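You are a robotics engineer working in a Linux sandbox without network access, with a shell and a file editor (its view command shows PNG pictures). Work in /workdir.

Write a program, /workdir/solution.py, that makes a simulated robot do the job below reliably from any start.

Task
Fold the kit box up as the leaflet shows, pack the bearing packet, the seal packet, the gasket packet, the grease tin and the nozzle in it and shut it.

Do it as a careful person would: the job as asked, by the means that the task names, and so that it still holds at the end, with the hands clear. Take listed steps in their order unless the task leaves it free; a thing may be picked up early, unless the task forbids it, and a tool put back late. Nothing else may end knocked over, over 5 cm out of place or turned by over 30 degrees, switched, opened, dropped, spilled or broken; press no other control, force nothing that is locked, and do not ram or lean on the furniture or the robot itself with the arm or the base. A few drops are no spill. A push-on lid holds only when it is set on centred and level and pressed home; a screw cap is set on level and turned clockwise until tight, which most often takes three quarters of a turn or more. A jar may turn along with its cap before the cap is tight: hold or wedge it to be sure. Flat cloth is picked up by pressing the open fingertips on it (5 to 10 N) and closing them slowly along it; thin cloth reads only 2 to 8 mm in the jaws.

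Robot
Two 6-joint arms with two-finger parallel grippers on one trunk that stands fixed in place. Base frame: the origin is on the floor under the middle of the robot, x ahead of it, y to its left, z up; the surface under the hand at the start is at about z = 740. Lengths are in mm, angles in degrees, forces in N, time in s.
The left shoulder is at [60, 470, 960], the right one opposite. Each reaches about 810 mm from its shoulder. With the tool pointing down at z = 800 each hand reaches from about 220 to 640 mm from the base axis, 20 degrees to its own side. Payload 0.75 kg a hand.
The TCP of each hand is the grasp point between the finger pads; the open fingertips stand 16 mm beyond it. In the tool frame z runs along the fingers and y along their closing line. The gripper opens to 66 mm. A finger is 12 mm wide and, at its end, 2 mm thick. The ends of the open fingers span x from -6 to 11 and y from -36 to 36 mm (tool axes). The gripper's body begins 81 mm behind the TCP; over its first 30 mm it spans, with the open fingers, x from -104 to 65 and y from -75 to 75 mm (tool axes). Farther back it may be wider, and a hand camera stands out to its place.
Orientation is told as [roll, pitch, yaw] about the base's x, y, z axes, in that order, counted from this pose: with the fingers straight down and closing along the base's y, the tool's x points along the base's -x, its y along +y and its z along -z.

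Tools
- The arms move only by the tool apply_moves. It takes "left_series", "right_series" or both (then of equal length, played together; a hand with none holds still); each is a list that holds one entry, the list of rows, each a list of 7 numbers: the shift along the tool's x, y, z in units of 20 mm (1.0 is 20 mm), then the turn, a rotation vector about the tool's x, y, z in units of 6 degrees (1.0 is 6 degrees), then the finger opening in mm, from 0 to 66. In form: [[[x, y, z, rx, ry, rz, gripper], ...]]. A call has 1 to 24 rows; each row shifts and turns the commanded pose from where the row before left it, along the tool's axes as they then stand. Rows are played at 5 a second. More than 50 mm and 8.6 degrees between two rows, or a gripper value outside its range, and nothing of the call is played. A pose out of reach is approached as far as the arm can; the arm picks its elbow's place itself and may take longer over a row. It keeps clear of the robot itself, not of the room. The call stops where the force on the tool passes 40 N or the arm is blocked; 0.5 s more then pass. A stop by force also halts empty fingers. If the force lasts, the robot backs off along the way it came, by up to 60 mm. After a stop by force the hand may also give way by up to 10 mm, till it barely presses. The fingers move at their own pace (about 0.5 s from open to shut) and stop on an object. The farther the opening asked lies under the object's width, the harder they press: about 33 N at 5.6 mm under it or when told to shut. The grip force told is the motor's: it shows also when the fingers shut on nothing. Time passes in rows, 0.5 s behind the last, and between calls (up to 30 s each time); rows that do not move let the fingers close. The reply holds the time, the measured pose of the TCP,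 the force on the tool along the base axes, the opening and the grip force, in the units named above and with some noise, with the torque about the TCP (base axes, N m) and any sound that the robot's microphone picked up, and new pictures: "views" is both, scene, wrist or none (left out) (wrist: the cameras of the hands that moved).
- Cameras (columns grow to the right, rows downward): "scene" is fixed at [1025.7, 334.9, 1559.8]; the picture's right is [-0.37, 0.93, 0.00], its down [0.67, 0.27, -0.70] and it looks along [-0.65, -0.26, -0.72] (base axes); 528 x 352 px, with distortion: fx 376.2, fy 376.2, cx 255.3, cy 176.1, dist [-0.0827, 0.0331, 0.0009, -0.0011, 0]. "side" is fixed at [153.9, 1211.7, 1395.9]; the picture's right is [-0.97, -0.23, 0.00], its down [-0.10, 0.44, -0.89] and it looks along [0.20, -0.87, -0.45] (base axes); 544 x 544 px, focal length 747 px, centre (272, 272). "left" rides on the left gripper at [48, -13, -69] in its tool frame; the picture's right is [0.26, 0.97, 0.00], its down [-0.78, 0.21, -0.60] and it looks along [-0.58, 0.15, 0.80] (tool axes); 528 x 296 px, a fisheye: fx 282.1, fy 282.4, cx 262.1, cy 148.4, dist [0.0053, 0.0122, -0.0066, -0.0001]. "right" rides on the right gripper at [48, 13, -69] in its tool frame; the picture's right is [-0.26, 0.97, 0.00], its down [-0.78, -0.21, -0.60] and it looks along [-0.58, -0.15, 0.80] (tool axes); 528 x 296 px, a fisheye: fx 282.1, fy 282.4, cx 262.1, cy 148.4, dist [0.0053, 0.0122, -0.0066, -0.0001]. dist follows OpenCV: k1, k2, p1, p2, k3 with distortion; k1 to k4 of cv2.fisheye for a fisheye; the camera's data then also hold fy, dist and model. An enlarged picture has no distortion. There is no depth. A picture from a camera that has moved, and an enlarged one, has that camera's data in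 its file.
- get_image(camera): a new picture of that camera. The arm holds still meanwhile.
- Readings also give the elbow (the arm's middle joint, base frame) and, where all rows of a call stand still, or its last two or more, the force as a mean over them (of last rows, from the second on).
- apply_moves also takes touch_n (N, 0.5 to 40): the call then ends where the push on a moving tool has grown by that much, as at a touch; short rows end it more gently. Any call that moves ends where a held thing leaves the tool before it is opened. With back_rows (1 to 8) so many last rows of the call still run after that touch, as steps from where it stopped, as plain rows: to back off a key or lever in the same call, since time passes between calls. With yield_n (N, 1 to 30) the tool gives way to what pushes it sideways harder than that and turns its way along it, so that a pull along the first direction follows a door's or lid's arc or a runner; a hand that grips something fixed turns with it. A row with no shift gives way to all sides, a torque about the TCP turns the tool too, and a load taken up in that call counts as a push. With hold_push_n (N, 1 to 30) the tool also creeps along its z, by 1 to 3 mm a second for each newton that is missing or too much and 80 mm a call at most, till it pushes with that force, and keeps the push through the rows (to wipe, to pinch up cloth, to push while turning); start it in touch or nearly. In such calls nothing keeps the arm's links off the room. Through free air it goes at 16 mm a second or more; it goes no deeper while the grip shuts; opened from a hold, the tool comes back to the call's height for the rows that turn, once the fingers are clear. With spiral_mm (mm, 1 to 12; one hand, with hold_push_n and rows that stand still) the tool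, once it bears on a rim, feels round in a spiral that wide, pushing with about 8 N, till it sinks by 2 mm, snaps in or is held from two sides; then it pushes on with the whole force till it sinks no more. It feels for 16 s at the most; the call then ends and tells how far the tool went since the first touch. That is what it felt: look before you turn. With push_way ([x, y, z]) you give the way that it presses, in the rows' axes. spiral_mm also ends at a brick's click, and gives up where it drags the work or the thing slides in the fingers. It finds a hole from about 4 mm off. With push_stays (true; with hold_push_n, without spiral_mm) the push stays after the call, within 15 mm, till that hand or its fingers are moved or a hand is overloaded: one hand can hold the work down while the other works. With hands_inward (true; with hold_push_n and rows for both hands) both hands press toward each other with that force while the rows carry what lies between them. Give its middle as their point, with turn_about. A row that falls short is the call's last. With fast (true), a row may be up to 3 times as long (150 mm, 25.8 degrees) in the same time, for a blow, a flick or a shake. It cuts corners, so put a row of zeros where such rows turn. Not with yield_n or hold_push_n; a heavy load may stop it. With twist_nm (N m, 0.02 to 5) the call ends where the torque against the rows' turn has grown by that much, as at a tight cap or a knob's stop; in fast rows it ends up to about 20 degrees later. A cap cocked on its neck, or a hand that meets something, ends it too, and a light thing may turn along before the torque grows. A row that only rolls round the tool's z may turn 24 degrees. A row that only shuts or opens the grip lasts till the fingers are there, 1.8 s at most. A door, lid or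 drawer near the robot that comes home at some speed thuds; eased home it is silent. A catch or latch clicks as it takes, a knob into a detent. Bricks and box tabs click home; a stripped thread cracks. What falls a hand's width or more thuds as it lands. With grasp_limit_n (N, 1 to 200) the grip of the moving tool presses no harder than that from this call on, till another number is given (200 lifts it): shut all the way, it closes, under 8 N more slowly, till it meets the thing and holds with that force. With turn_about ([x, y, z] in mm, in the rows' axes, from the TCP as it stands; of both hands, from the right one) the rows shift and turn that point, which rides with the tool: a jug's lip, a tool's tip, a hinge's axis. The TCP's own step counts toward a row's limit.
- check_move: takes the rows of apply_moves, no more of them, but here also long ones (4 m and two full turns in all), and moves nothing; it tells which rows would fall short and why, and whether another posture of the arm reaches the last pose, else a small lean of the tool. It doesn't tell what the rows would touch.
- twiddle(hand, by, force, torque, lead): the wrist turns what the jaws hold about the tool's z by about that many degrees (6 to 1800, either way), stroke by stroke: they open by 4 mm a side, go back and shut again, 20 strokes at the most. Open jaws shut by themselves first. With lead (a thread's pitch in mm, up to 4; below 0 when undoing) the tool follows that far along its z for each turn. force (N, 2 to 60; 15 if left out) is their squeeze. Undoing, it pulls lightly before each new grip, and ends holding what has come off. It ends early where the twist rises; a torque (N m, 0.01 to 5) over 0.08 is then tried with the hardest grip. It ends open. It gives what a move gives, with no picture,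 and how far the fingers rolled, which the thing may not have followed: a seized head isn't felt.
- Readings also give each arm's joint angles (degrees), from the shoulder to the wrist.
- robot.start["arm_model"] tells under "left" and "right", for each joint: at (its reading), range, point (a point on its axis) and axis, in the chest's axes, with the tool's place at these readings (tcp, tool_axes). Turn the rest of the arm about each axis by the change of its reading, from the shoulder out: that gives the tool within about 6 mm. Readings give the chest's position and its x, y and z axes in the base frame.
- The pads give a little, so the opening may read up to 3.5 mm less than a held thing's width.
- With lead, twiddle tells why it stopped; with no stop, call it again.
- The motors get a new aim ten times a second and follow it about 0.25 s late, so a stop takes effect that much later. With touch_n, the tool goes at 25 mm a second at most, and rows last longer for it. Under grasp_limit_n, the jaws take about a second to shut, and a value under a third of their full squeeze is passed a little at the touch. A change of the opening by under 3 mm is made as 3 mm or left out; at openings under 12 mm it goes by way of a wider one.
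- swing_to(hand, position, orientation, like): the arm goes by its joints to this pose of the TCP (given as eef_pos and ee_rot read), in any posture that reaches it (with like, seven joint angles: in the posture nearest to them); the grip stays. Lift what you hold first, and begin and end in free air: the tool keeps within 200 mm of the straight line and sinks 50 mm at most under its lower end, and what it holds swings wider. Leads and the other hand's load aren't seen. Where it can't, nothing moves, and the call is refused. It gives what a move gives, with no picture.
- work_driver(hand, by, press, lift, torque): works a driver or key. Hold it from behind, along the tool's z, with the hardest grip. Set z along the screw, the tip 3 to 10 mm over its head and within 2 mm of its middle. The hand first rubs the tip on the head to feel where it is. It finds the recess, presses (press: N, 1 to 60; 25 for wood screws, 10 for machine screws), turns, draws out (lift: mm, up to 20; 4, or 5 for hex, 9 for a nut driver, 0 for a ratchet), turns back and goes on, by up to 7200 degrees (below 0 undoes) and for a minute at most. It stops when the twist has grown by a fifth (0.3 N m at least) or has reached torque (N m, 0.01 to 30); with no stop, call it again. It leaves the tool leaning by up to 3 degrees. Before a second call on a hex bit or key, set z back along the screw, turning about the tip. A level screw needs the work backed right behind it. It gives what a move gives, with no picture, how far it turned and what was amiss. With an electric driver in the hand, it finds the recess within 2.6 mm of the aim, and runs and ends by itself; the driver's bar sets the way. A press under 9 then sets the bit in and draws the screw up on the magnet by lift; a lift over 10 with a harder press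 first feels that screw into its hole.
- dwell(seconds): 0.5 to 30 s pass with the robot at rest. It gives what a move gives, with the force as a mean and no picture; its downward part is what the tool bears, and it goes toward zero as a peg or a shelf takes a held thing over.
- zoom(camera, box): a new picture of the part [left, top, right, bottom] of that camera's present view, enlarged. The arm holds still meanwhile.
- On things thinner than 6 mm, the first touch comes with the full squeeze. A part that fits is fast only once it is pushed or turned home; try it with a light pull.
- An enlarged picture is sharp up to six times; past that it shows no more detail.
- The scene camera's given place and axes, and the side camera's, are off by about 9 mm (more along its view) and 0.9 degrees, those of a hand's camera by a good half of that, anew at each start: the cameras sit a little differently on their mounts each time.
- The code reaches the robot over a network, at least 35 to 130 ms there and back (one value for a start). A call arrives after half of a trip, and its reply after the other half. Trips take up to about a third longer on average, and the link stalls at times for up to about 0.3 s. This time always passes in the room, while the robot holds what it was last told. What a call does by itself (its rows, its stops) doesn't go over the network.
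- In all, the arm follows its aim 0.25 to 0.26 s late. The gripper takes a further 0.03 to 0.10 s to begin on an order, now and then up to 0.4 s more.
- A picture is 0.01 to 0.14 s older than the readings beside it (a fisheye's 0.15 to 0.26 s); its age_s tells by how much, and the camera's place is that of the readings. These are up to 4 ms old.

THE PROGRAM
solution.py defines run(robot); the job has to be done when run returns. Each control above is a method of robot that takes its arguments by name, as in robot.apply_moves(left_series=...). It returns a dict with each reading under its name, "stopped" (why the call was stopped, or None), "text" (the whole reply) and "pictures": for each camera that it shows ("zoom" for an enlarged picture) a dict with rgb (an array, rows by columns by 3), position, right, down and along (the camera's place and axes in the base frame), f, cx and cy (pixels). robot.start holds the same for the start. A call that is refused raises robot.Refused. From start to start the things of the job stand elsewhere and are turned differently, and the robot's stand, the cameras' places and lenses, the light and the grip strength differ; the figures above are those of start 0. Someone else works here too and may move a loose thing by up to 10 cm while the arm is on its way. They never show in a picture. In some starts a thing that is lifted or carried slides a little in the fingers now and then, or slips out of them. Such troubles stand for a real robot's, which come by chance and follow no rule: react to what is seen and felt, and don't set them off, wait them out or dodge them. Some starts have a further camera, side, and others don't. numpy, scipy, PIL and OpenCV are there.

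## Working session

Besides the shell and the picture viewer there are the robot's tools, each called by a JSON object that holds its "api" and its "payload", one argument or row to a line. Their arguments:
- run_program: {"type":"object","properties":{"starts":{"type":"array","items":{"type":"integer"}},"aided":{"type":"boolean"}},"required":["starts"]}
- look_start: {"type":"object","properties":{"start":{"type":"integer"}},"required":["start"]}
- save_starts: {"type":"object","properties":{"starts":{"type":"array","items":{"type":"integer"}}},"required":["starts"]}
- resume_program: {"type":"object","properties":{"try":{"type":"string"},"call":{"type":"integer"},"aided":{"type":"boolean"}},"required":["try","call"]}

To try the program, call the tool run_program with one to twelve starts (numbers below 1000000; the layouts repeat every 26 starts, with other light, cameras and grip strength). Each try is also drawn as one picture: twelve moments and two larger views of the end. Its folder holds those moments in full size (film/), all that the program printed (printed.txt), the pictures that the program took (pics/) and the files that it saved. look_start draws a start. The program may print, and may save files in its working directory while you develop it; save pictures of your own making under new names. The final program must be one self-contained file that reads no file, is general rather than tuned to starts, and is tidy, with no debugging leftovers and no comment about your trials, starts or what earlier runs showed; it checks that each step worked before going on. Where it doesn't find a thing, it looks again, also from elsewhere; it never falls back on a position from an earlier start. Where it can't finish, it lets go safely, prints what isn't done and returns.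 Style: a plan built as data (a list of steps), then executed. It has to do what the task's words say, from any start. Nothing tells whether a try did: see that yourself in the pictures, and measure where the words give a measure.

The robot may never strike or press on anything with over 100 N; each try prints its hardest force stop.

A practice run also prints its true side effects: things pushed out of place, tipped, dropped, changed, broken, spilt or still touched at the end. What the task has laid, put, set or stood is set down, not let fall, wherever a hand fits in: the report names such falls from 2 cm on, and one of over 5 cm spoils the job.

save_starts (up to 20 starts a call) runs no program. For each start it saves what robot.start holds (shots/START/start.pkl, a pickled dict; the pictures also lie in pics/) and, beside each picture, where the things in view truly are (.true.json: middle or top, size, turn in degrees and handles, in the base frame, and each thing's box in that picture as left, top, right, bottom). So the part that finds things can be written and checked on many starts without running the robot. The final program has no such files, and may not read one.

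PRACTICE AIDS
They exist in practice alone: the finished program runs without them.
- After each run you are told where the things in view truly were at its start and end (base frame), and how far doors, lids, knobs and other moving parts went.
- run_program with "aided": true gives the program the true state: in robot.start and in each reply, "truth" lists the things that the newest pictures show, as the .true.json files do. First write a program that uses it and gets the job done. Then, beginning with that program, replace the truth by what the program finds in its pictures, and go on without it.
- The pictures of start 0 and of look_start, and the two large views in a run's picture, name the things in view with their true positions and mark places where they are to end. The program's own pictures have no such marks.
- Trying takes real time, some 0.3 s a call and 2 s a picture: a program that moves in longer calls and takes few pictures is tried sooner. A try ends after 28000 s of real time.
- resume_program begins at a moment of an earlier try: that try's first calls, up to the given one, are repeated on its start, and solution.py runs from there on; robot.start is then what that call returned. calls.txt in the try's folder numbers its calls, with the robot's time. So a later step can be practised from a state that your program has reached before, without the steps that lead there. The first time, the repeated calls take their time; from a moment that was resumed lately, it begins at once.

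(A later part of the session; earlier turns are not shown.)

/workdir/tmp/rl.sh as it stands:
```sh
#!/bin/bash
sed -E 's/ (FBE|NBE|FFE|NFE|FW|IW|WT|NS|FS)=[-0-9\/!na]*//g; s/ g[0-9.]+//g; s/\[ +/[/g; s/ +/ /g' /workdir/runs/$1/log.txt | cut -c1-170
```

```bash
cd /workdir; cat dev/box.py dev/job.py dev/plan.py dev/devkit.py
```

```text
# ---------------------------------------------------------------- the box

CARD = 3.0
SIDES = {1: "far", -1: "near"}


def both_halves(half):
    return half + [(-x, y) for x, y in half[::-1]]


def panel_table():
    """For each panel: its parent, a point of its crease, the way to its free edge and its outline, all in the flat blank."""
    table = {
        "base": (None, None, None, both_halves([(86.5, 81.5), (86.5, -81.5)])),
        "front wall": ("base", (0, 81.5), (0, 1), both_halves([(87.7, 81.5), (87.7, 128.5)])),
        "wall top": ("front wall", (0, 128.5), (0, 1), both_halves([(83, 128.5), (83, 135.3)])),
        "inner wall": ("wall top", (0, 135.3), (0, 1),
                       both_halves([(83, 135.3), (80.7, 180), (65, 180), (63, 183), (32, 183), (30, 180)])),
        "back wall": ("base", (0, -81.5), (0, -1), both_halves([(86.5, -81.5), (86.5, -129)])),
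        "lid": ("back wall", (0, -129), (0, -1), both_halves([(82.3, -129), (82.3, -282.6)])),
        "lid flap": ("lid", (0, -282.6), (0, -1), both_halves([(77, -282.6), (65.7, -321.5)]))}
    for s, word in SIDES.items():
        for name, parent, (x, y), (dx, dy), outline in [
                ("side", "base", (86.5, 0), (1, 0), [(86.5, 78.6), (133.2, 78.6), (133.2, -78.6), (86.5, -78.6)]),
                ("front ear", word + " side", (110.5, 78.6), (0, 1),
                 [(89.6, 78.6), (89.6, 137.7), (121.5, 137.7), (131.5, 118), (131.5, 78.6)]),
                ("back ear", word + " side", (110.5, -78.6), (0, -1),
                 [(89.6, -78.6), (89.6, -132.7), (121.5, -132.7), (131.5, -113), (131.5, -78.6)]),
                ("wing", "lid", (82.3, -220), (1, 0), [(82.3, -135.5), (90, -137), (100.5, -146.5), (111, -160),
                                                       (121, -178), (121, -260.6), (82.3, -275.3)])]:
            table[f"{word} {name}"] = (parent, (s * x, y), (s * dx, dy), [(s * x, y) for x, y in outline])
    return table


PANELS = panel_table()
FLAPS = list(PANELS)[1:]
FLAP_WIDTH = {"side": 46.7, "wing": 38.7, "flap": 38.9, "wall": 44.7, "top": 51.5}


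class Box:
    """The box as last seen: its place on the bench and the angle of each crease.

    In its own frame x points away from the robot and y to the front wall, whichever way round it lies."""

    def __init__(self, place, angles=None):
        self.place = np.array(place, float)
        self.angles = dict(angles or dict.fromkeys(FLAPS, 0.0))
        self.flip = 1 if abs(wrap(place[2])) < 90 else -1

    def base(self):
        return on_bench(*self.place) * Pose(np.zeros(3), np.diag([self.flip, 1.0, 1.0]))

    def frames(self, changes=None):
        """For each panel the pose that takes it from the flat blank to where it is, or would be with other angles."""
        frames, angles = {"base": self.base()}, {**self.angles, **(changes or {})}
        for name in FLAPS:
            parent, point, out, _ = PANELS[name]
            fold = Pose(np.zeros(3), np.eye(3)).about(vec(*point, CARD / 2), vec(out[1], -out[0], 0), angles[name])
            frames[name] = frames[parent] * fold
        return frames

    def at(self, x, y, z=0.0):
        return self.base()(vec(x, y, z))

    def way(self, x, y, z=0.0):
        return self.base().R @ vec(x, y, z)


# ---------------------------------------------------------------- the job's state

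HOME_X = 395.0
HOVER = 75.0
CREASE_PAIRS = [("front wall", "inner wall"), ("back wall", "lid")]


class Job:
    """The robot, and what it knows of the box and the parts.

    The fore arm is the one on the front wall's side, the aft arm the one on the lid's."""

    def __init__(self, robot):
        self.rig = Rig(robot, self.obstacles)
        self.parts = kit()
        self.surveys = []
        self.guesses, self.finished = [{}], set()
        self.box = self.home = self.fore = self.aft = None
        self.calibrated = self.retrying = False

    def adopt(self, box):
        self.box, self.home = box, vec(HOME_X, 0, 90 - 90 * box.flip)
        self.fore, self.aft = self.rig.arms[::box.flip]

    def obstacles(self, but=None):
        """Points on the parts, and on the box's edges as they were seen and as they are expected."""
        points = [np.zeros((1, 3))] + [on_bench(*part.place)(part.outside) for part in self.parts.values()
                                       if part.place is not None and part is not but]
        for guess in self.guesses + [{}] * (self.guesses != [{}]) if self.box else []:
            points.append(carried_by(stacked(Box(self.box.place, {**self.box.angles, **guess})), EDGE_PANEL, EDGE_POINT))
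        return np.vstack(points)

    def make_way(self, arm):
        """Take the other hand to its rest, unless it is holding something down."""
        other = self.fore if arm is self.aft else self.aft
        if not np.any(other.push) and np.linalg.norm(other.pose().p - rest_pose(other).p) > 30:
            self.rig.travel(other, rest_pose(other))

    def expect(self, *guesses):
        """Name the creases that are being worked, with the angles at which the next look may find them."""
        self.guesses = list(guesses)

    def look(self, arm, y=None):
        """Look at the box from two sides, and from farther off if it isn't where it was. Gives the pictures."""
        self.make_way(arm)
        y = (50 if arm is self.fore else -180) if y is None else y
        distance = 310 + max(self.obstacles()[:, 2].max() - BENCH_Z - 70, 0)
        shots, best = [], (None, 0.0)
        for views, reach, swing in ((((10, -5), (-45, -135)), 55, 9), (((-10, -70),), 130, 30)):
            poses = [look_pose(arm, self.box.at(x, y), distance + reach - 55, heading, -20) for x, heading in views]
            for pose in sorted(poses, key=lambda pose: np.linalg.norm(pose.minus(arm.target())[3:])):
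                self.rig.travel(arm, pose, 66, rest=1)
                shots.append((*self.rig.picture(arm), arm.fingers))
            sights = [Sight(*shot) for shot in shots]
            for guess in self.guesses:
                loose = [name for name in FLAPS if name not in self.finished and name != "wall top"]
                pairs = [pair for pair in CREASE_PAIRS if pair[0] in guess and pair[0] in loose]
                worked = pairs + [(name,) for name in loose if name in guess and name not in sum(pairs, ())]
                found = track_box(Box(self.box.place, {**self.box.angles, **guess}), sights, loose, worked, reach, swing)
                best = max(best, found, key=lambda entry: entry[1])
            if best[1] > 0.72:
                break
        log_look(self, arm, best, len(shots))  # dev
        if best[1] < 0.55:
            raise Failed("the box can't be made out")
        self.move_box(best[0].place)
        self.box.angles, self.guesses = best[0].angles, [{}]
        return shots

    def move_box(self, place):
        """Note a new place of the box, and with it of the parts that stand inside."""
        shift = on_bench(*place) * on_bench(*self.box.place).inverse()
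        for part in self.parts.values():
            if part.floor:
                part.place = np.r_[shift(vec(*part.place[:2], BENCH_Z))[:2], part.place[2] + place[2] - self.box.place[2]]
        self.box.place = np.array(place, float)

    def free_hands(self):
        """Let go of whatever is held, back the hands out the way their fingers point, the upper one first, and take them to their rests."""
        for arm in sorted(self.rig.arms, key=lambda arm: -arm.pose()(TIP)[2]):
            for _ in range(3):
                try:
                    here = arm.pose()
                    if clearance(here, arm.width, self.obstacles()) < 30 or here(TIP)[2] < BENCH_Z + 60:
                        opening = min(arm.width + 12, 66) if arm.width > 1.5 else arm.grip
                        self.rig.move(arm, here.shifted(-2 * here.R[:, 2]), opening, rest=2)
                        self.rig.move(arm, here.shifted(-55 * here.R[:, 2] + 10 * EZ), pace=12)
                    self.rig.travel(arm, rest_pose(arm))
                    break
                except (Failed, self.rig.robot.Refused):
                    continue


# ---------------------------------------------------------------- the plan

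def rest(job):
    for arm in job.rig.arms:
        job.rig.travel(arm, rest_pose(arm))


PLAN = [
    ("find the blank", find_blank_first),
    ("learn the arms' errors from it", calibrate),
    ("find the parts", find_parts),
    ("clear the working place", clear_bench),
    ("slide the blank there", centre_box),
    ("fold the near side up", raise_flap, "near side", 160, 80),
    ("crease the far side", break_far_crease),
    ("fold the far side up", raise_flap, "far side", 160, 80),
    ("stand the near side upright again", raise_flap, "near side", 160, 79),
    ("fold the front ears in", fold_ears, "front", 82),
    ("fold the back ears in", fold_ears, "back", 83),
    ("crease the inner wall", raise_flap, "inner wall", 125, 55),
    ("crease the wall top", crease_wall_top),
    ("fold the front wall up", raise_front_wall),
    ("fold the wall top and the inner wall down till the tabs click", lock_front_wall),
    ("crease the lid flap", crease_flap),
    ("crease the near wing", raise_flap, "near wing", 162, 85.5),
    ("crease the far wing", raise_flap, "far wing", 162, 85.5),
    ("fold the back wall up", raise_back_wall),
    ("pack the bearing packet", pack, "bearing packet"),
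    ("pack the seal packet", pack, "seal packet"),
    ("pack the gasket packet", pack, "gasket packet"),
    ("pack the grease tin", pack, "grease tin"),
    ("pack the nozzle", pack, "nozzle"),
    ("shut the lid", shut_lid),
    ("take the hands clear", rest),
]
TRIES = 4


def attempt(job, words, step, *arguments):
    """Do one step; after a mishap let go, look at the box afresh and try again. False if it can't be done."""
    for tries in range(TRIES):
        try:
            job.retrying = tries > 0
            if job.retrying:
                job.free_hands()
                if job.calibrated:
                    job.look(job.fore, -50)
            step(job, *arguments)
            return True
        except (Failed, job.rig.robot.Refused) as trouble:
            print(f"{words}: {trouble}")
            log("TROUBLE", job.rig.robot.n, words, "-", str(trouble)[:150], [f"{f.name}:{f.lineno}" for f in traceback.extract_tb(trouble.__traceback__)[2:-1]])  # dev
    return False


def run(robot):
    job = Job(robot)
    for number, step in enumerate(PLAN):
        if skip_step(job, number): continue  # dev
        if not attempt(job, *step):
            job.free_hands()
            print("Not done: " + "; ".join(words for words, *_ in PLAN[number:]))
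            return
    print("The box is folded, packed and shut.")


# ---------------------------------------------------------------- DEV ONLY
import pickle, time, os, traceback
np.set_printoptions(precision=1, suppress=True, linewidth=220)
RESUME = None; STOP_AT = 99; TRACE = True; HOOKS = {}
def log(*a):
    with open('log.txt','a') as f: print(*a,file=f)
AB={n:''.join(w[0] for w in n.split()).upper() for n in FLAPS};AB.update({'front wall':'FW','far wing':'Fw','near wing':'Nw','lid':'LID','lid flap':'FL'})
def own_name(n,flip):
    a,b=('far','near')[::flip];return n.replace('lid wing','wing').replace('left',a).replace('right',b)
class Spy:
    def __init__(s,robot): s.r=robot;s.start=robot.start;s.Refused=robot.Refused;s.n=0;s.truth=robot.start.get('truth');s.known={t['name']:t for t in s.truth or []};s.shots=[];s.gauge=None;s.fresh={}
    def __getattr__(s,name):
        def f(**kw):
            s.n+=1
            try: r=getattr(s.r,name)(**kw)
            except s.Refused as e: log('   REFUSED',s.n,name,str(e)[:200]);raise
            if r.get('truth'):
                s.truth=r['truth'];s.known.update({t['name']:t for t in s.truth});s.fresh.update({t['name']:s.n for t in s.truth})
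            if name in('apply_moves','swing_to','dwell'):
                ex=[x for x in r['text'].split('\n') if not x.startswith(('left_','right_','chest','t:','left joints','right joints','stops so far'))]
                if any(ex) or r['stopped']: log('   !!',s.n,*[e[:120] for e in ex])
            return r
        return f
def true_frame(spy):
    t=spy.known['kit box'];return on_bench(t['centre'][0],t['centre'][1],t['yaw']+180)
def true_place(spy):
    b=spy.gauge*true_frame(spy);return vec(b.p[0],b.p[1],np.degrees(np.arctan2(b.R[1,0],b.R[0,0])))
def true_angles(job,since):
    spy=job.rig.robot;return {own_name(n[8:],job.box.flip):t['now'] for n,t in spy.known.items() if 'now' in t and spy.fresh.get(n,0)>=since}
def keep_shot(rig,arm,picture):
    c=arm.pose()*arm.mount();rig.robot.shots.append((rig.robot.n,arm.name,{k:v for k,v in picture.items() if k!='rgb'},cv2.imencode('.png',picture['rgb'])[1],(c.p,c.R),dict(rig.robot.known)))
def log_look(job,arm,best,count):
    spy=job.rig.robot;box,share=best;worked=set(job.guesses[0])
    spy.shots.append(('look',spy.n,count,job.box.place.copy(),dict(job.box.angles),job.guesses))
    if not spy.known: return log(spy.n,'look',arm.name[0],box.place.round(),round(share,2),*[f'{AB[k]}={box.angles[k]:.0f}' for k in FLAPS if k in worked or abs(box.angles[k]-job.box.angles[k])>4])
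    ta=true_angles(job,spy.n-5);e=box.place-true_place(spy);e[2]=wrap(e[2])
    log(spy.n,'look',arm.name[0],box.place.round().astype(int),'e',e.round(1),round(share,2),'WIDE'*(count>2),*[f"{AB[k]}={box.angles[k]:.0f}/{ta.get(k,np.nan):.0f}"+'!'*int(abs(box.angles[k]-ta.get(k,box.angles[k]))>6) for k in FLAPS if k in worked or abs(box.angles[k]-ta.get(k,job.box.angles[k]))>6])
def part_error(job,part,place):
    spy=job.rig.robot
    if place is None or part.name not in spy.known: return ''
    t=spy.known[part.name];return (place[:2]-spy.gauge(t['centre'])[:2]).round().astype(int),*(['tilt',t['tilt']] if t.get('tilt',0)>5 else [])
def log_parts(job,scores):
    log(job.rig.robot.n,'parts',*[f"{p.name[:4]} {None if p.place is None else p.place[:2].round().astype(int)} {s:.2f} {' '.join(map(str,part_error(job,p,p.place)))};" for p,s in scores.items()])
def log_close(job,part,score,place):
    log(job.rig.robot.n,'see',part.name[:4],None if place is None else place.round().astype(int),round(float(score),2),*part_error(job,part,place))
def trace(job,tag,*cams):
    spy=job.rig.robot
    if not spy.known or not TRACE: return
    for c in ('scene',)+cams: spy.get_image(camera=c)
    ta=true_angles(job,spy.n-len(cams));inv=Box(true_place(spy)).base().inverse()
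    log(spy.n,' ~',tag,true_place(spy).round().astype(int),*[f'{AB[k]}={v:.0f}' for k,v in sorted(ta.items()) if abs(v)>2],'|',*[f"{a.name[0]} {inv(a.pose()(TIP)).round().astype(int)} e{(inv.R@(a.pose()(TIP)-a.target()(TIP))).round().astype(int)} w{a.width} g{a.squeeze}" for a in (job.fore,job.aft) if a.pose().p[2]<950])
def plain(v): return ('Pose',v.p,v.R) if isinstance(v,Pose) else v
def unplain(v): return Pose(*v[1:]) if isinstance(v,tuple) and len(v)==3 and isinstance(v[0],str) else v
def checkpoint(job,number):
    rig=job.rig;rig.take(rig.robot.dwell(seconds=0.5));spy=rig.robot
    st=dict(arms={a.name:{k:plain(v) for k,v in a.__dict__.items()} for a in rig.arms},n=spy.n,gauge=plain(spy.gauge),known=spy.known,place=job.box.place,angles=job.box.angles,guesses=job.guesses,finished=job.finished,
        parts={n:(p.place,p.floor) for n,p in job.parts.items()},surveys=[(dict(v.lens,rgb=v.rgb),plain(v.pose)) for v in job.surveys[-10:]])
    pickle.dump(st,open(f'ck{number}.pkl','wb'))
def restore(job,path):
    st=pickle.load(open(path,'rb'));rig=job.rig;spy=rig.robot
    for a in rig.arms: a.__dict__.update({k:unplain(v) for k,v in st['arms'][a.name].items()})
    spy.n,spy.gauge,spy.known=st['n'],unplain(st['gauge']),st['known'] if spy.known else {}
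    job.adopt(Box(st['place'],st['angles']));job.guesses=st['guesses'];job.finished=st.get('finished',set());job.calibrated=True
    for n,(pl,pk) in st['parts'].items(): job.parts[n].place,job.parts[n].floor=pl,CARD*bool(pk)
    job.surveys=[Survey(p,unplain(c),rig.left.fingers) for p,c in st['surveys']]
T0=time.time()
def skip_step(job,number):
    spy=job.rig.robot
    if RESUME and number<=RESUME[1]:
        if number==RESUME[1]: restore(job,f'/workdir/runs/{RESUME[0]}/ck{number}.pkl');log('RESUMED',*RESUME);HOOKS.get(number,lambda job:0)(job)
        return number<RESUME[1]
    if number>STOP_AT: return True
    if number==2 and spy.known: spy.gauge=on_bench(*job.box.place)*true_frame(spy).inverse()
    if number>=2: checkpoint(job,number)
    if number==STOP_AT: log('STOP',number,'call',spy.n);return True
    log(f'== {number} @{spy.n} {time.time()-T0:.0f}s',PLAN[number][0]);HOOKS.get(number,lambda job:0)(job)
real_run=run
def run(robot):
    spy=Spy(robot)
    try: real_run(spy)
    except Exception: log(traceback.format_exc());print('EXCEPTION')
    log(f'END @{spy.n} {time.time()-T0:.0f}s cpu {time.process_time():.0f}')
    pickle.dump(spy.shots,open('shots.pkl','wb'))
```

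```bash
cd /workdir; cat dev/core.py
```

```text
import re

import cv2
import numpy as np
from scipy import ndimage
from scipy.optimize import least_squares
from scipy.spatial.transform import Rotation

# ---------------------------------------------------------------- geometry

EX, EY, EZ = np.eye(3)
DOWN = np.diag([-1.0, 1.0, -1.0])
MIRROR = np.diag([1.0, -1.0, 1.0])
BENCH_Z = 740.0


class Failed(Exception):
    """A step that could not be done."""


class Stopped(Failed):
    """A move that the robot broke off."""


def vec(*values):
    return np.array(values, float)


def unit(v):
    v = np.asarray(v, float)
    return v / np.linalg.norm(v)


def turn_by(rotvec):
    """Rotation matrix of a rotation vector in degrees."""
    return cv2.Rodrigues(np.radians(np.asarray(rotvec, float)))[0]


def turn(axis, degrees):
    return turn_by(np.asarray(axis, float) * degrees)


def turn_of(matrix):
    """Rotation vector in degrees of a rotation matrix."""
    return np.degrees(Rotation.from_matrix(matrix).as_rotvec())


def wrap(degrees):
    return (degrees + 180.0) % 360.0 - 180.0


def cos_sin(degrees):
    return np.cos(np.radians(degrees)), np.sin(np.radians(degrees))


def tool_axes(along, eye):
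    """Tool orientation with the fingers along one direction and the camera's side toward another."""
    z = unit(along)
    x = unit(eye - z * np.dot(eye, z))
    return np.column_stack([x, np.cross(z, x), z])


def leaning(toward, degrees):
    """The fingers' direction: down, but pointing by some degrees toward a level direction."""
    c, s = cos_sin(degrees)
    return s * unit(toward) - c * EZ


class Pose:
    """A rigid frame: origin p and axes R (columns)."""

    def __init__(self, p, R):
        self.p, self.R = np.asarray(p, float), R

    def __mul__(self, other):
        return Pose(self.p + self.R @ other.p, self.R @ other.R)

    def __call__(self, points):
        return np.asarray(points, float) @ self.R.T + self.p

    def inverse(self):
        return Pose(-self.R.T @ self.p, self.R.T)

    def shifted(self, shift):
        return Pose(self.p + shift, self.R)

    def nudged(self, six):
        """Shifted, and turned about its own origin, along the outer axes."""
        return Pose(self.p + six[:3], turn_by(six[3:]) @ self.R)

    def minus(self, other):
        return np.r_[self.p - other.p, turn_of(self.R @ other.R.T)]

    def about(self, point, axis, degrees):
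        R = turn(axis, degrees)
        return Pose(point + R @ (self.p - point), R @ self.R)


def on_bench(x, y, yaw):
    return Pose([x, y, BENCH_Z], turn(EZ, yaw))


def placed(point, R, spot):
    """The tool pose of orientation R that has the tool's own point 'spot' at 'point'."""
    return Pose(np.asarray(point, float) - R @ spot, R)


# ---------------------------------------------------------------- the arms

SHOULDER = vec(60, -470, 960)
FLANGE = turn(EY, -90) @ DOWN
JOINT_LOW = vec(-170, -95, 22, -170, -100, -170)
JOINT_HIGH = vec(170, 70, 174, 170, 121, 170)
JOINT_FRICTION = vec(0.26, 0.75, 0.54, 0.27, 0.16, 0.42)
JOINT_STIFFNESS = vec(0.75, 4.6, 3.96, 1.36, 0.65, 0.18)
JOINT_PACE = vec(4, 4, 5, 7, 6, 7)
TIP = vec(3.3, 0, 16)
NO_PUSH = np.zeros(3)


def forward(hand, q):
    waist = turn(EZ, q[0])
    forearm = waist @ turn(EY, q[1] + q[2] - 90)
    wrist = SHOULDER + waist @ turn(EY, q[1]) @ vec(60, 0, 300) + 300 * forearm[:, 0]
    R = forearm @ turn(EX, q[3]) @ turn(EY, q[4]) @ turn(EX, q[5]) @ FLANGE
    p = wrist + 200 * R[:, 2]
    return Pose(p, R) if hand == "right" else Pose(MIRROR @ p, MIRROR @ R @ MIRROR)


def inverse(hand, pose, near=None):
    """Joint angles for a tool pose, the wrist as near to 'near' as can be; None out of reach."""
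    p, R = (pose.p, pose.R) if hand == "right" else (MIRROR @ pose.p, MIRROR @ pose.R @ MIRROR)
    wrist = p - 200 * R[:, 2] - SHOULDER
    upper, span = np.hypot(60, 300), np.linalg.norm(wrist)
    if not 60 < span < upper + 299:
        return None
    lift = np.degrees(np.arcsin(wrist[2] / span) + np.arccos((upper**2 + span**2 - 9e4) / (2 * upper * span)))
    bend = np.degrees(np.arccos((upper**2 + 9e4 - span**2) / (600 * upper)))
    q = [np.degrees(np.arctan2(wrist[1], wrist[0])), 78.69 - lift, 191.31 - bend]
    M = (turn(EZ, q[0]) @ turn(EY, q[1] + q[2] - 90)).T @ R @ FLANGE.T
    roll, pitch, spin = np.degrees([np.arctan2(M[1, 0], -M[2, 0]), np.arccos(np.clip(M[0, 0], -1, 1)),
                                    np.arctan2(M[0, 1], M[0, 2])])
    ways = [np.r_[q, roll, pitch, spin], np.r_[q, wrap(roll + 180), -pitch, wrap(spin + 180)]]
    return min(ways, key=lambda way: abs(way[3] - (0 if near is None else near[3])))


def sag(q):
    """How far the joints hang behind their command under the arm's weight."""
    upper = 0.306 * np.sin(np.radians(q[1] + 11.3))
    fore = 0.3 * np.cos(np.radians(q[1] + q[2] - 90))
    hand = 0.2 * forward("right", np.r_[0, q[1:]]).R[0, 2]
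    return vec(0, 0.13 + 3.83 * upper + 0.59 * fore + 0.56 * hand, -0.26 + 2.93 * fore + 1.2 * hand, 0, 0, 0)


def give(hand, q, force):
    """How far the joints give way while the fingertips push with a force."""
    here = forward(hand, q)(TIP)
    levers = np.array([forward(hand, q + 0.01 * e)(TIP) - here for e in np.eye(6)]) / np.radians(0.01) / 1000
    return levers @ force / JOINT_STIFFNESS


def clearance(pose, opening, points):
    """How far the hand stays from some points, and its body from the bench."""
    x, y, z = pose.inverse()(points).T
    up = TIP[2] - z
    fingers = np.max([-up, -1.6 - 0.36 * up - x, x - 8.2 - 0.2 * up, np.abs(y) - opening / 2 - 2 - 0.445 * up, up - 100], 0)
    body = np.max([z + 75, -230 - z, -104 - x, x - 68, np.abs(y) - 75], 0)
    corners = pose([(-104, 75, -81), (-104, -75, -81), (68, 75, -75), (68, -75, -75)])
    return min(fingers.min(), body.min(), corners[:, 2].min() - BENCH_Z)


class Arm:
    """One arm: what it reads, what it has been told, and the errors that calibration has found in it."""

    def __init__(self, name):
        self.name = name
        self.sign = 1 if name == "left" else -1
        self.shoulder = SHOULDER * (1, -self.sign, 1)
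        self.errors = np.zeros(18)
        self.side = np.zeros(6)
        self.trim = np.zeros(6)
        self.grip = self.width = 66.0
        self.push = NO_PUSH
        self.lost = True
        self.reading = self.goal = self.command = self.squeeze = self.fingers = None

    def read(self, reply):
        q = np.delete(np.array(reply[self.name + "_joint angles"], float), 2)
        told = Pose(reply[self.name + "_eef_pos"],
                    Rotation.from_euler("xyz", reply[self.name + "_ee_rot"], degrees=True).as_matrix() @ DOWN)
        here = forward(self.name, q)
        weight = vec(10, 10, 10, 20, 20, 20)
        slopes = np.column_stack([forward(self.name, q + 0.01 * e).minus(here) * 100 * weight for e in np.eye(6)])
        self.reading = q + np.linalg.solve(slopes.T @ slopes + 400 * np.eye(6), slopes.T @ (told.minus(here) * weight))
        self.width = reply[self.name + "_width"]
        self.squeeze = reply[self.name + "_gripper_force"]
        self.force = np.array(reply[self.name + "_wrist_force"], float)  # dev

    def joints(self):
        return self.reading + self.errors[:6] - self.errors[12:] * self.side

    def pose(self):
        """Where the tool truly is."""
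        return forward(self.name, self.joints())

    def target(self):
        """Where the tool was last sent."""
        return forward(self.name, self.goal)

    def eased(self):
        """Where the tool was last sent, but level with that wherever the work has held it."""
        return Pose(np.r_[self.pose().p[:2], self.target().p[2]], self.target().R)

    def away(self, point):
        """The level direction from the shoulder to a point."""
        return unit(np.r_[point[:2] - self.shoulder[:2], 0])

    def mount(self, errors=None):
        """The hand camera in the tool frame."""
        s = self.sign
        along = unit(vec(-0.577, 0.153 * s, 0.802))
        right = unit(np.cross(along, EZ)) * (1 if np.cross(along, EZ)[1] > 0 else -1)
        nominal = Pose([48, -13 * s, -69], np.column_stack([right, np.cross(along, right), along]))
        return nominal.nudged((self.errors if errors is None else errors)[6:12])

    def solve(self, pose, near=None):
        q = inverse(self.name, pose, self.goal if near is None else near)
        if q is None or np.any(q - self.errors[:6] < JOINT_LOW) or np.any(q - self.errors[:6] > JOINT_HIGH):
            return None
        return q

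    def strain(self, poses):
        """How near a way comes to the end of the reach, a straight wrist or a joint's stop: 0 is far, 1 is close."""
        q, worst = np.zeros(6), 0.0
        for pose in poses:
            q = self.solve(pose, q)
            if q is None:
                return 9.0
            reach = np.linalg.norm(pose.p - 200 * pose.R[:, 2] - self.shoulder)
            worst = max(worst, (reach - 565) / 35, (q[1] - 64.5) / 4, (32 - q[4]) / 20, (abs(q[5]) - 130) / 35, (abs(q[3]) - 70) / 50)
        return worst

    def rows_to(self, q, grip, push=NO_PUSH):
        """Rows that bring the joints truly to q: the command leads by the sag, the play, the friction and the push."""
        self.side = np.clip(self.side + (q - self.goal) / 0.06, -1, 1)
        self.goal, self.grip, self.push = q, grip, push
        lead = (JOINT_FRICTION + self.errors[12:]) * self.side - sag(q) + self.trim
        if np.any(push):
            lead = lead + give(self.name, q, push)
        aim = forward(self.name, q - self.errors[:6] + lead)
        shift, spin = aim.p - self.command.p, turn_of(self.command.R.T @ aim.R)
        count = max(1, int(np.ceil(max(np.linalg.norm(shift) / 49, np.linalg.norm(spin) / 8.5))))
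        rows = []
        for i in range(count):
            axes = self.command.R @ turn_by(spin * i / count)
            rows.append([float(v) for v in np.r_[axes.T @ shift / count / 20, spin / count / 6, grip]])
        self.command = aim
        return rows


class Rig:
    """Both arms, moved in true coordinates."""

    def __init__(self, robot, obstacles):
        self.robot, self.obstacles = robot, obstacles
        self.left, self.right = self.arms = Arm("left"), Arm("right")
        self.heard, self.carrying = "", False
        self.take(robot.start)

    def take(self, reply):
        self.reply = reply
        self.heard += reply["text"]
        for arm in self.arms:
            arm.read(reply)

    def swing(self, arm, pose):
        """Go through free air to a pose; this also fixes the command, which rows can only shift."""
        q, before = arm.solve(pose, np.zeros(6)), arm.joints()
        if q is None:
            raise Failed(f"the {arm.name} hand can't reach {pose.p.round()}")
        arm.command = forward(arm.name, q - arm.errors[:6] - sag(q))
        orientation = Rotation.from_matrix(arm.command.R @ DOWN).as_euler("xyz", degrees=True)
        self.take(self.robot.swing_to(hand=arm.name, position=arm.command.p.tolist(), orientation=orientation.tolist(),
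                                      like=np.insert(q, 2, 0).tolist()))
        arm.side, arm.trim, arm.push, arm.lost = np.sign(q - before), np.zeros(6), NO_PUSH, False
        arm.goal = arm.joints()

    def play(self, tracks, rest=0, **options):
        """Play {arm: [(joint angles, opening, push), ...]}, a row each, both arms in step; False if a row fell short.

        Card that springs out of the fingers stops the robot as a lost load would; then the rest is played anew."""
        series, stages = {arm: [] for arm in tracks}, []
        for i in range(max(map(len, tracks.values())) + rest):
            steps = {arm: arm.rows_to(*track[min(i, len(track) - 1)]) for arm, track in tracks.items()}
            stages += [i] * max(map(len, steps.values()))
            for arm, rows in steps.items():
                series[arm] += rows + [[0.0] * 6 + [arm.grip]] * (len(stages) - len(series[arm]) - len(rows))
        for i in range(0, len(stages), 24):
            self.take(self.robot.apply_moves(**{arm.name + "_series": [rows[i:i + 24]] for arm, rows in series.items()},
                                             **options))
            stop = self.reply["stopped"]
            if stop or "out of reach" in self.reply["text"]:
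                pushing = {arm: [(arm.goal, arm.grip, arm.push)] for arm in self.arms if np.any(arm.push)}
                for arm in self.arms if stop else tracks:
                    arm.goal, arm.push, arm.lost = arm.joints(), NO_PUSH, True
                    arm.command = forward(arm.name, arm.reading - sag(arm.goal))
                if not stop:
                    return False
                if self.carrying or "left the tool" not in stop:
                    raise Stopped(stop)
                row = re.search(r"row (\d+)", stop)
                done = stages[min(i + (int(row.group(1)) if row else 24), len(stages)) - 1]
                return self.play({**pushing, **{arm: track[min(done, len(track) - 1):] for arm, track in tracks.items()}},
                                 max(rest, 1), **options)
        return True

    def line(self, arm, poses, grip=None, pace=20.0, spin=6.0, push=NO_PUSH):
        """The track along straight lines through poses, at so many mm and degrees a row."""
        track, here, q, pushed = [], arm.target(), arm.goal, arm.push
        grips = grip if isinstance(grip, list) else [arm.grip if grip is None else grip] * len(poses)
        for pose, opening, force in zip(poses, grips, push if isinstance(push, list) else [push] * len(poses)):
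            step = pose.minus(here)
            count = max(1, int(np.ceil(max(np.linalg.norm(step[:3]) / pace, np.linalg.norm(step[3:]) / spin,
                                           np.linalg.norm(force - pushed) / 3) - 0.01)))
            for i in range(1, count + 1):
                q = arm.solve(here.nudged(step * i / count), q)
                if q is None:
                    raise Failed(f"the {arm.name} hand can't reach {pose.p.round()}")
                track.append((q, float(opening), pushed + (force - pushed) * i / count))
            here, pushed = pose, force
        return track

    @staticmethod
    def arc(arm, start, end):
        """Joint angles from 'start' to 'end', a row each, all joints turning evenly."""
        way = [forward(arm.name, q) for q in np.linspace(start, end, 13)]
        steps = 12 * np.array([b.minus(a) for a, b in zip(way, way[1:])])
        count = np.ceil(max(np.max(np.abs(end - start) / JOINT_PACE), np.linalg.norm(steps[:, :3], axis=1).max() / 38,
                            np.linalg.norm(steps[:, 3:], axis=1).max() / 7.5, 1))
        return list(np.linspace(start, end, int(count) + 1))

    def move(self, arm, poses, grip=None, pace=20.0, spin=6.0, push=NO_PUSH, **options):
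        return self.play({arm: self.line(arm, poses if isinstance(poses, list) else [poses], grip, pace, spin, push)}, **options)

    def travel(self, arm, pose, grip=None, rest=0):
        """Go to a pose through free air, by way of higher places where something is between."""
        if arm.lost:
            try:
                self.swing(arm, arm.pose().shifted(15 * EZ))
            except (Failed, self.robot.Refused):
                pass
        grip, points, start = arm.grip if grip is None else float(grip), self.obstacles(), arm.target()
        end, best = arm.solve(pose, np.zeros(6)), (-np.inf, None)
        if end is None:
            raise Failed(f"the {arm.name} hand can't reach {pose.p.round()}")
        for level in min(start.p[2], pose.p[2]) + vec(0, 30, 60, 95, 130, 170):
            a, b = (arm.solve(each.shifted((level - each.p[2]) * EZ), q) if level > each.p[2] else q
                    for each, q in ((start, arm.goal), (pose, end)))
            if a is not None and b is not None:
                across = self.arc(arm, a, b)
                room = min(min(clearance(each, max(grip, arm.grip), points), each(TIP)[2] - BENCH_Z - 10)
                           for each in (forward(arm.name, q) for q in across))
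                if room > best[0]:
                    best = room, ((self.arc(arm, arm.goal, a)[1:] if a is not arm.goal else []) + across
                                  + (self.arc(arm, b, end) if b is not end else []))
                if room > 15:
                    break
        if best[0] < 8: log("   tight travel", arm.name, round(best[0]), start.p, pose.p)  # dev
        arm.trim = np.zeros(6)
        return self.play({arm: [(q, grip, NO_PUSH) for q in best[1]]}, rest)

    def picture(self, arm):
        """A picture of a hand's camera, and where that camera truly is."""
        picture = self.robot.get_image(camera=arm.name)["pictures"][arm.name]
        keep_shot(self, arm, picture)  # dev
        return picture, arm.pose() * arm.mount()

    def settle(self, arm, within=0.8):
        """In free air, take out what the joints still miss of their goal."""
        for _ in range(3):
            if np.linalg.norm(arm.pose().p - arm.target().p) < within:
                return
            miss = arm.goal - arm.reading - arm.errors[:6] + arm.errors[12:] * arm.side
            goal, arm.goal = arm.goal, arm.goal - miss
            arm.trim += np.where(np.abs(miss) > 0.12, miss, miss * (miss * arm.side > 0))
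            arm.goal = np.where(np.abs(miss) > 0.12, arm.goal, goal)
            self.play({arm: [(goal, arm.grip)]}, rest=1)
```

```bash
cd /workdir; tmp/rl.sh 066_start3; echo; tmp/rl.sh 067_start3; ls runs/067_start3 runs/067_start3/pics | head -80
```

```text
RESUMED 064_start3 24
970 ~ half [400 2 -4] Fw=92 LID=55 FL=60 Nw=88 | l [-12 76 52] e[2 -2 1] w0.0 r [-22 19 121] e[1 -1 -2] w0.0
979 ~ lowered [400 2 -4] BW=90 Fw=92 LID=70 FL=60 Nw=88 | l [-14 97 86] e[-1 -1 3] w22.5 r [-24 35 93] e[-1 -1 -1] w0.0
981 ~ touched [400 2 -4] Fw=92 LID=76 FL=85 Nw=88 | l [-13 73 67] e[0 -1 3] w22.5 r [-24 34 93] e[-1 -1 -2] w0.0
983 ~ landed [400 1 -4] Fw=92 LID=78 FL=88 Nw=88 | l [-13 73 63] e[1 -2 -1] w20.4 r [-24 35 92] e[-1 -1 -2] w0.0
985 ~ tucked [401 2 -4] Fw=92 LID=76 FL=108 Nw=88 | l [-15 71 59] e[0 3 -2] w21.6 r [-25 33 92] e[0 -2 -3] w0.0
987 ~ entered [401 2 -4] Fw=92 LID=83 FL=91 Nw=88 | l [-13 76 58] e[1 2 0] w11.1 r [-24 41 75] e[1 0 3] w0.0
990 ~ left [401 2 -4] Fw=92 LID=83 FL=91 Nw=88 | l [-15 124 92] e[0 1 1] w13.0 r [-24 42 75] e[1 0 3] w0.0
994 ~ home [401 1 -4] Fw=92 LID=95 FL=85 Nw=88 | l [-16 125 92] e[-1 2 2] w13.0 r [-25 41 45] e[-1 -4 -5] w0.0
1002 look l [401 -1 -3] e [0.9 0.5 0.5] 0.89 BW=85/88 LID=94/95 FL=71/85!
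 lid 0.87 -3.0
== 25 @1003 81s take the hands clear
END @1005 85s cpu 6

RESUMED 064_start3 24
970 ~ half [400 2 -4] Fw=92 LID=55 FL=60 Nw=88 | l [-12 76 52] e[1 -2 1] w0.0 r [-22 19 120] e[1 -1 -2] w0.0
976 ~ lowered [400 2 -4] BW=90 Fw=92 LID=69 FL=60 Nw=88 | l [-13 98 83] e[1 -1 -1] w22.5 r [-25 35 94] e[-1 0 0] w0.0
978 ~ touched [400 2 -4] Fw=92 LID=76 FL=87 Nw=88 | l [-13 73 66] e[1 -1 2] w22.5 r [-25 34 93] e[-1 -1 -1] w0.0
980 ~ landed [400 2 -4] Fw=92 LID=77 FL=91 Nw=88 | l [-13 72 63] e[1 -2 -1] w20.2 r [-24 34 92] e[-1 -1 -2] w0.0
982 ~ tucked [400 2 -4] Fw=92 LID=76 FL=112 Nw=88 | l [-13 70 59] e[0 1 -2] w21.6 r [-24 34 92] e[-1 -1 -2] w0.0
984 ~ entered [400 2 -4] Fw=92 LID=83 FL=92 Nw=88 | l [-12 73 57] e[2 -1 -1] w10.4 r [-22 42 75] e[2 1 3] w0.0
987 ~ left [402 64 -5] BW=87 LID=87 FL=90 Nw=88 | l [-13 62 88] e[-1 1 -2] w12.6 r [-21 -18 75] e[0 3 2] w0.0
991 ~ home [402 67 -5] BW=87 LID=95 FL=85 Nw=88 | l [-14 62 87] e[-2 4 -4] w13.4 r [-20 -18 60] e[1 3 9] w0.0
1001 ~ wall [396 15 -4] Fw=92 LID=95 FL=83 Nw=88 | l [-11 64 46] e[-2 1 -5] w0.0
1007 look l [397 16 -3] e [0.5 -0. 0.4] 0.92 BW=84/88 LID=103/95! FL=71/84!
 lid 0.88 -3.0
== 25 @1008 106s take the hands clear
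END @1010 109s cpu 6
runs/067_start3:
calls.txt
ck25.pkl
film
film.png
log.txt
pics
printed.txt
shots.pkl
solution.py

runs/067_start3/pics:
1040_scene.json
1040_scene.png
1046_scene.json
1046_scene.png
1048_scene.json
1048_scene.png
1050_scene.json
1050_scene.png
1052_scene.json
1052_scene.png
1054_scene.json
1054_scene.png
1057_scene.json
1057_scene.png
1061_scene.json
1061_scene.png
1071_scene.json
1071_scene.png
1074_left.json
1074_left.png
1077_left.json
1077_left.png
```

```bash
cd /workdir; cat tmp/rl.sh; grep '~' runs/066_start3/log.txt | sed -E 's/(FBE|FFE|NBE|NFE|Nw|Fw)=[0-9]+ //g' | cut -c1-150; grep '~' runs/067_start3/log.txt | sed -E 's/(FBE|FFE|NBE|NFE|Nw|Fw)=[0-9]+ //g' | cut -c1-150; cat runs/067_start3/printed.txt | tail -20; ls runs/066_start3
```

```text
#!/bin/bash
sed -E 's/ (FBE|NBE|FFE|NFE|FW|IW|WT|NS|FS)=[-0-9\/!na]*//g; s/ g[0-9.]+//g; s/\[ +/[/g; s/ +/ /g' /workdir/runs/$1/log.txt | cut -c1-170
970  ~ half [400   2  -4] FS=89 FW=91 IW=94 LID=55 FL=60 NS=89 WT=85 | l [-12  76  52] e[ 2 -2  1] w0.0 g0.0 r [-22  19 121] e[ 1 -1 -2] w0.0 g25.6
979  ~ lowered [400   2  -4] BW=90 FW=89 IW=94 LID=70 FL=60 NS=89 WT=85 | l [-14  97  86] e[-1 -1  3] w22.5 g0.1 r [-24  35  93] e[-1 -1 -1] w0.0 g26.
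981  ~ touched [400   2  -4] FW=89 IW=94 LID=76 FL=85 NS=89 WT=85 | l [-13  73  67] e[ 0 -1  3] w22.5 g0.4 r [-24  34  93] e[-1 -1 -2] w0.0 g25.8
983  ~ landed [400   1  -4] FW=90 IW=94 LID=78 FL=88 NS=89 WT=85 | l [-13  73  63] e[ 1 -2 -1] w20.4 g0.0 r [-24  35  92] e[-1 -1 -2] w0.0 g25.9
985  ~ tucked [401   2  -4] FW=89 IW=98 LID=76 FL=108 NS=89 WT=81 | l [-15  71  59] e[ 0  3 -2] w21.6 g0.1 r [-25  33  92] e[ 0 -2 -3] w0.0 g25.8
987  ~ entered [401   2  -4] FS=89 FW=90 IW=98 LID=83 FL=91 NS=89 WT=81 | l [-13  76  58] e[1 2 0] w11.1 g0.0 r [-24  41  75] e[1 0 3] w0.0 g25.6
990  ~ left [401   2  -4] FS=89 FW=89 IW=98 LID=83 FL=91 NS=89 WT=81 | l [-15 124  92] e[0 1 1] w13.0 g0.0 r [-24  42  75] e[1 0 3] w0.0 g25.3
994  ~ home [401   1  -4] FS=90 FW=90 IW=98 LID=95 FL=85 NS=90 WT=81 | l [-16 125  92] e[-1  2  2] w13.0 g0.1 r [-25  41  45] e[-1 -4 -5] w0.0 g25.8
970  ~ half [400   2  -4] FS=89 FW=91 IW=94 LID=55 FL=60 NS=89 WT=85 | l [-12  76  52] e[ 1 -2  1] w0.0 g0.0 r [-22  19 120] e[ 1 -1 -2] w0.0 g25.6
976  ~ lowered [400   2  -4] BW=90 FW=89 IW=94 LID=69 FL=60 NS=89 WT=85 | l [-13  98  83] e[ 1 -1 -1] w22.5 g0.2 r [-25  35  94] e[-1  0  0] w0.0 g25.
978  ~ touched [400   2  -4] FW=89 IW=94 LID=76 FL=87 NS=89 WT=85 | l [-13  73  66] e[ 1 -1  2] w22.5 g0.4 r [-25  34  93] e[-1 -1 -1] w0.0 g26.1
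980  ~ landed [400   2  -4] FW=90 IW=94 LID=77 FL=91 NS=89 WT=85 | l [-13  72  63] e[ 1 -2 -1] w20.2 g0.1 r [-24  34  92] e[-1 -1 -2] w0.0 g26.4
982  ~ tucked [400   2  -4] FS=89 FW=89 IW=94 LID=76 FL=112 NS=89 WT=85 | l [-13  70  59] e[ 0  1 -2] w21.6 g0.1 r [-24  34  92] e[-1 -1 -2] w0.0 g26.
984  ~ entered [400   2  -4] FS=89 FW=90 IW=94 LID=83 FL=92 NS=89 WT=85 | l [-12  73  57] e[ 2 -1 -1] w10.4 g0.1 r [-22  42  75] e[2 1 3] w0.0 g26.2
987  ~ left [402  64  -5] BW=87 FW=89 IW=95 LID=87 FL=90 NS=89 WT=84 | l [-13  62  88] e[-1  1 -2] w12.6 g0.3 r [-21 -18  75] e[0 3 2] w0.0 g25.8
991  ~ home [402  67  -5] BW=87 FW=89 IW=95 LID=95 FL=85 NS=90 WT=84 | l [-14  62  87] e[-2  4 -4] w13.4 g3.5 r [-20 -18  60] e[1 3 9] w0.0 g25.6
1001  ~ wall [396  15  -4] FS=90 FW=90 IW=98 LID=95 FL=83 NS=90 WT=83 | l [-11  64  46] e[-2  1 -5] w0.0 g25.5
The box is folded, packed and shut.
calls.txt
ck25.pkl
film
film.png
log.txt
pics
printed.txt
shots.pkl
solution.py
```

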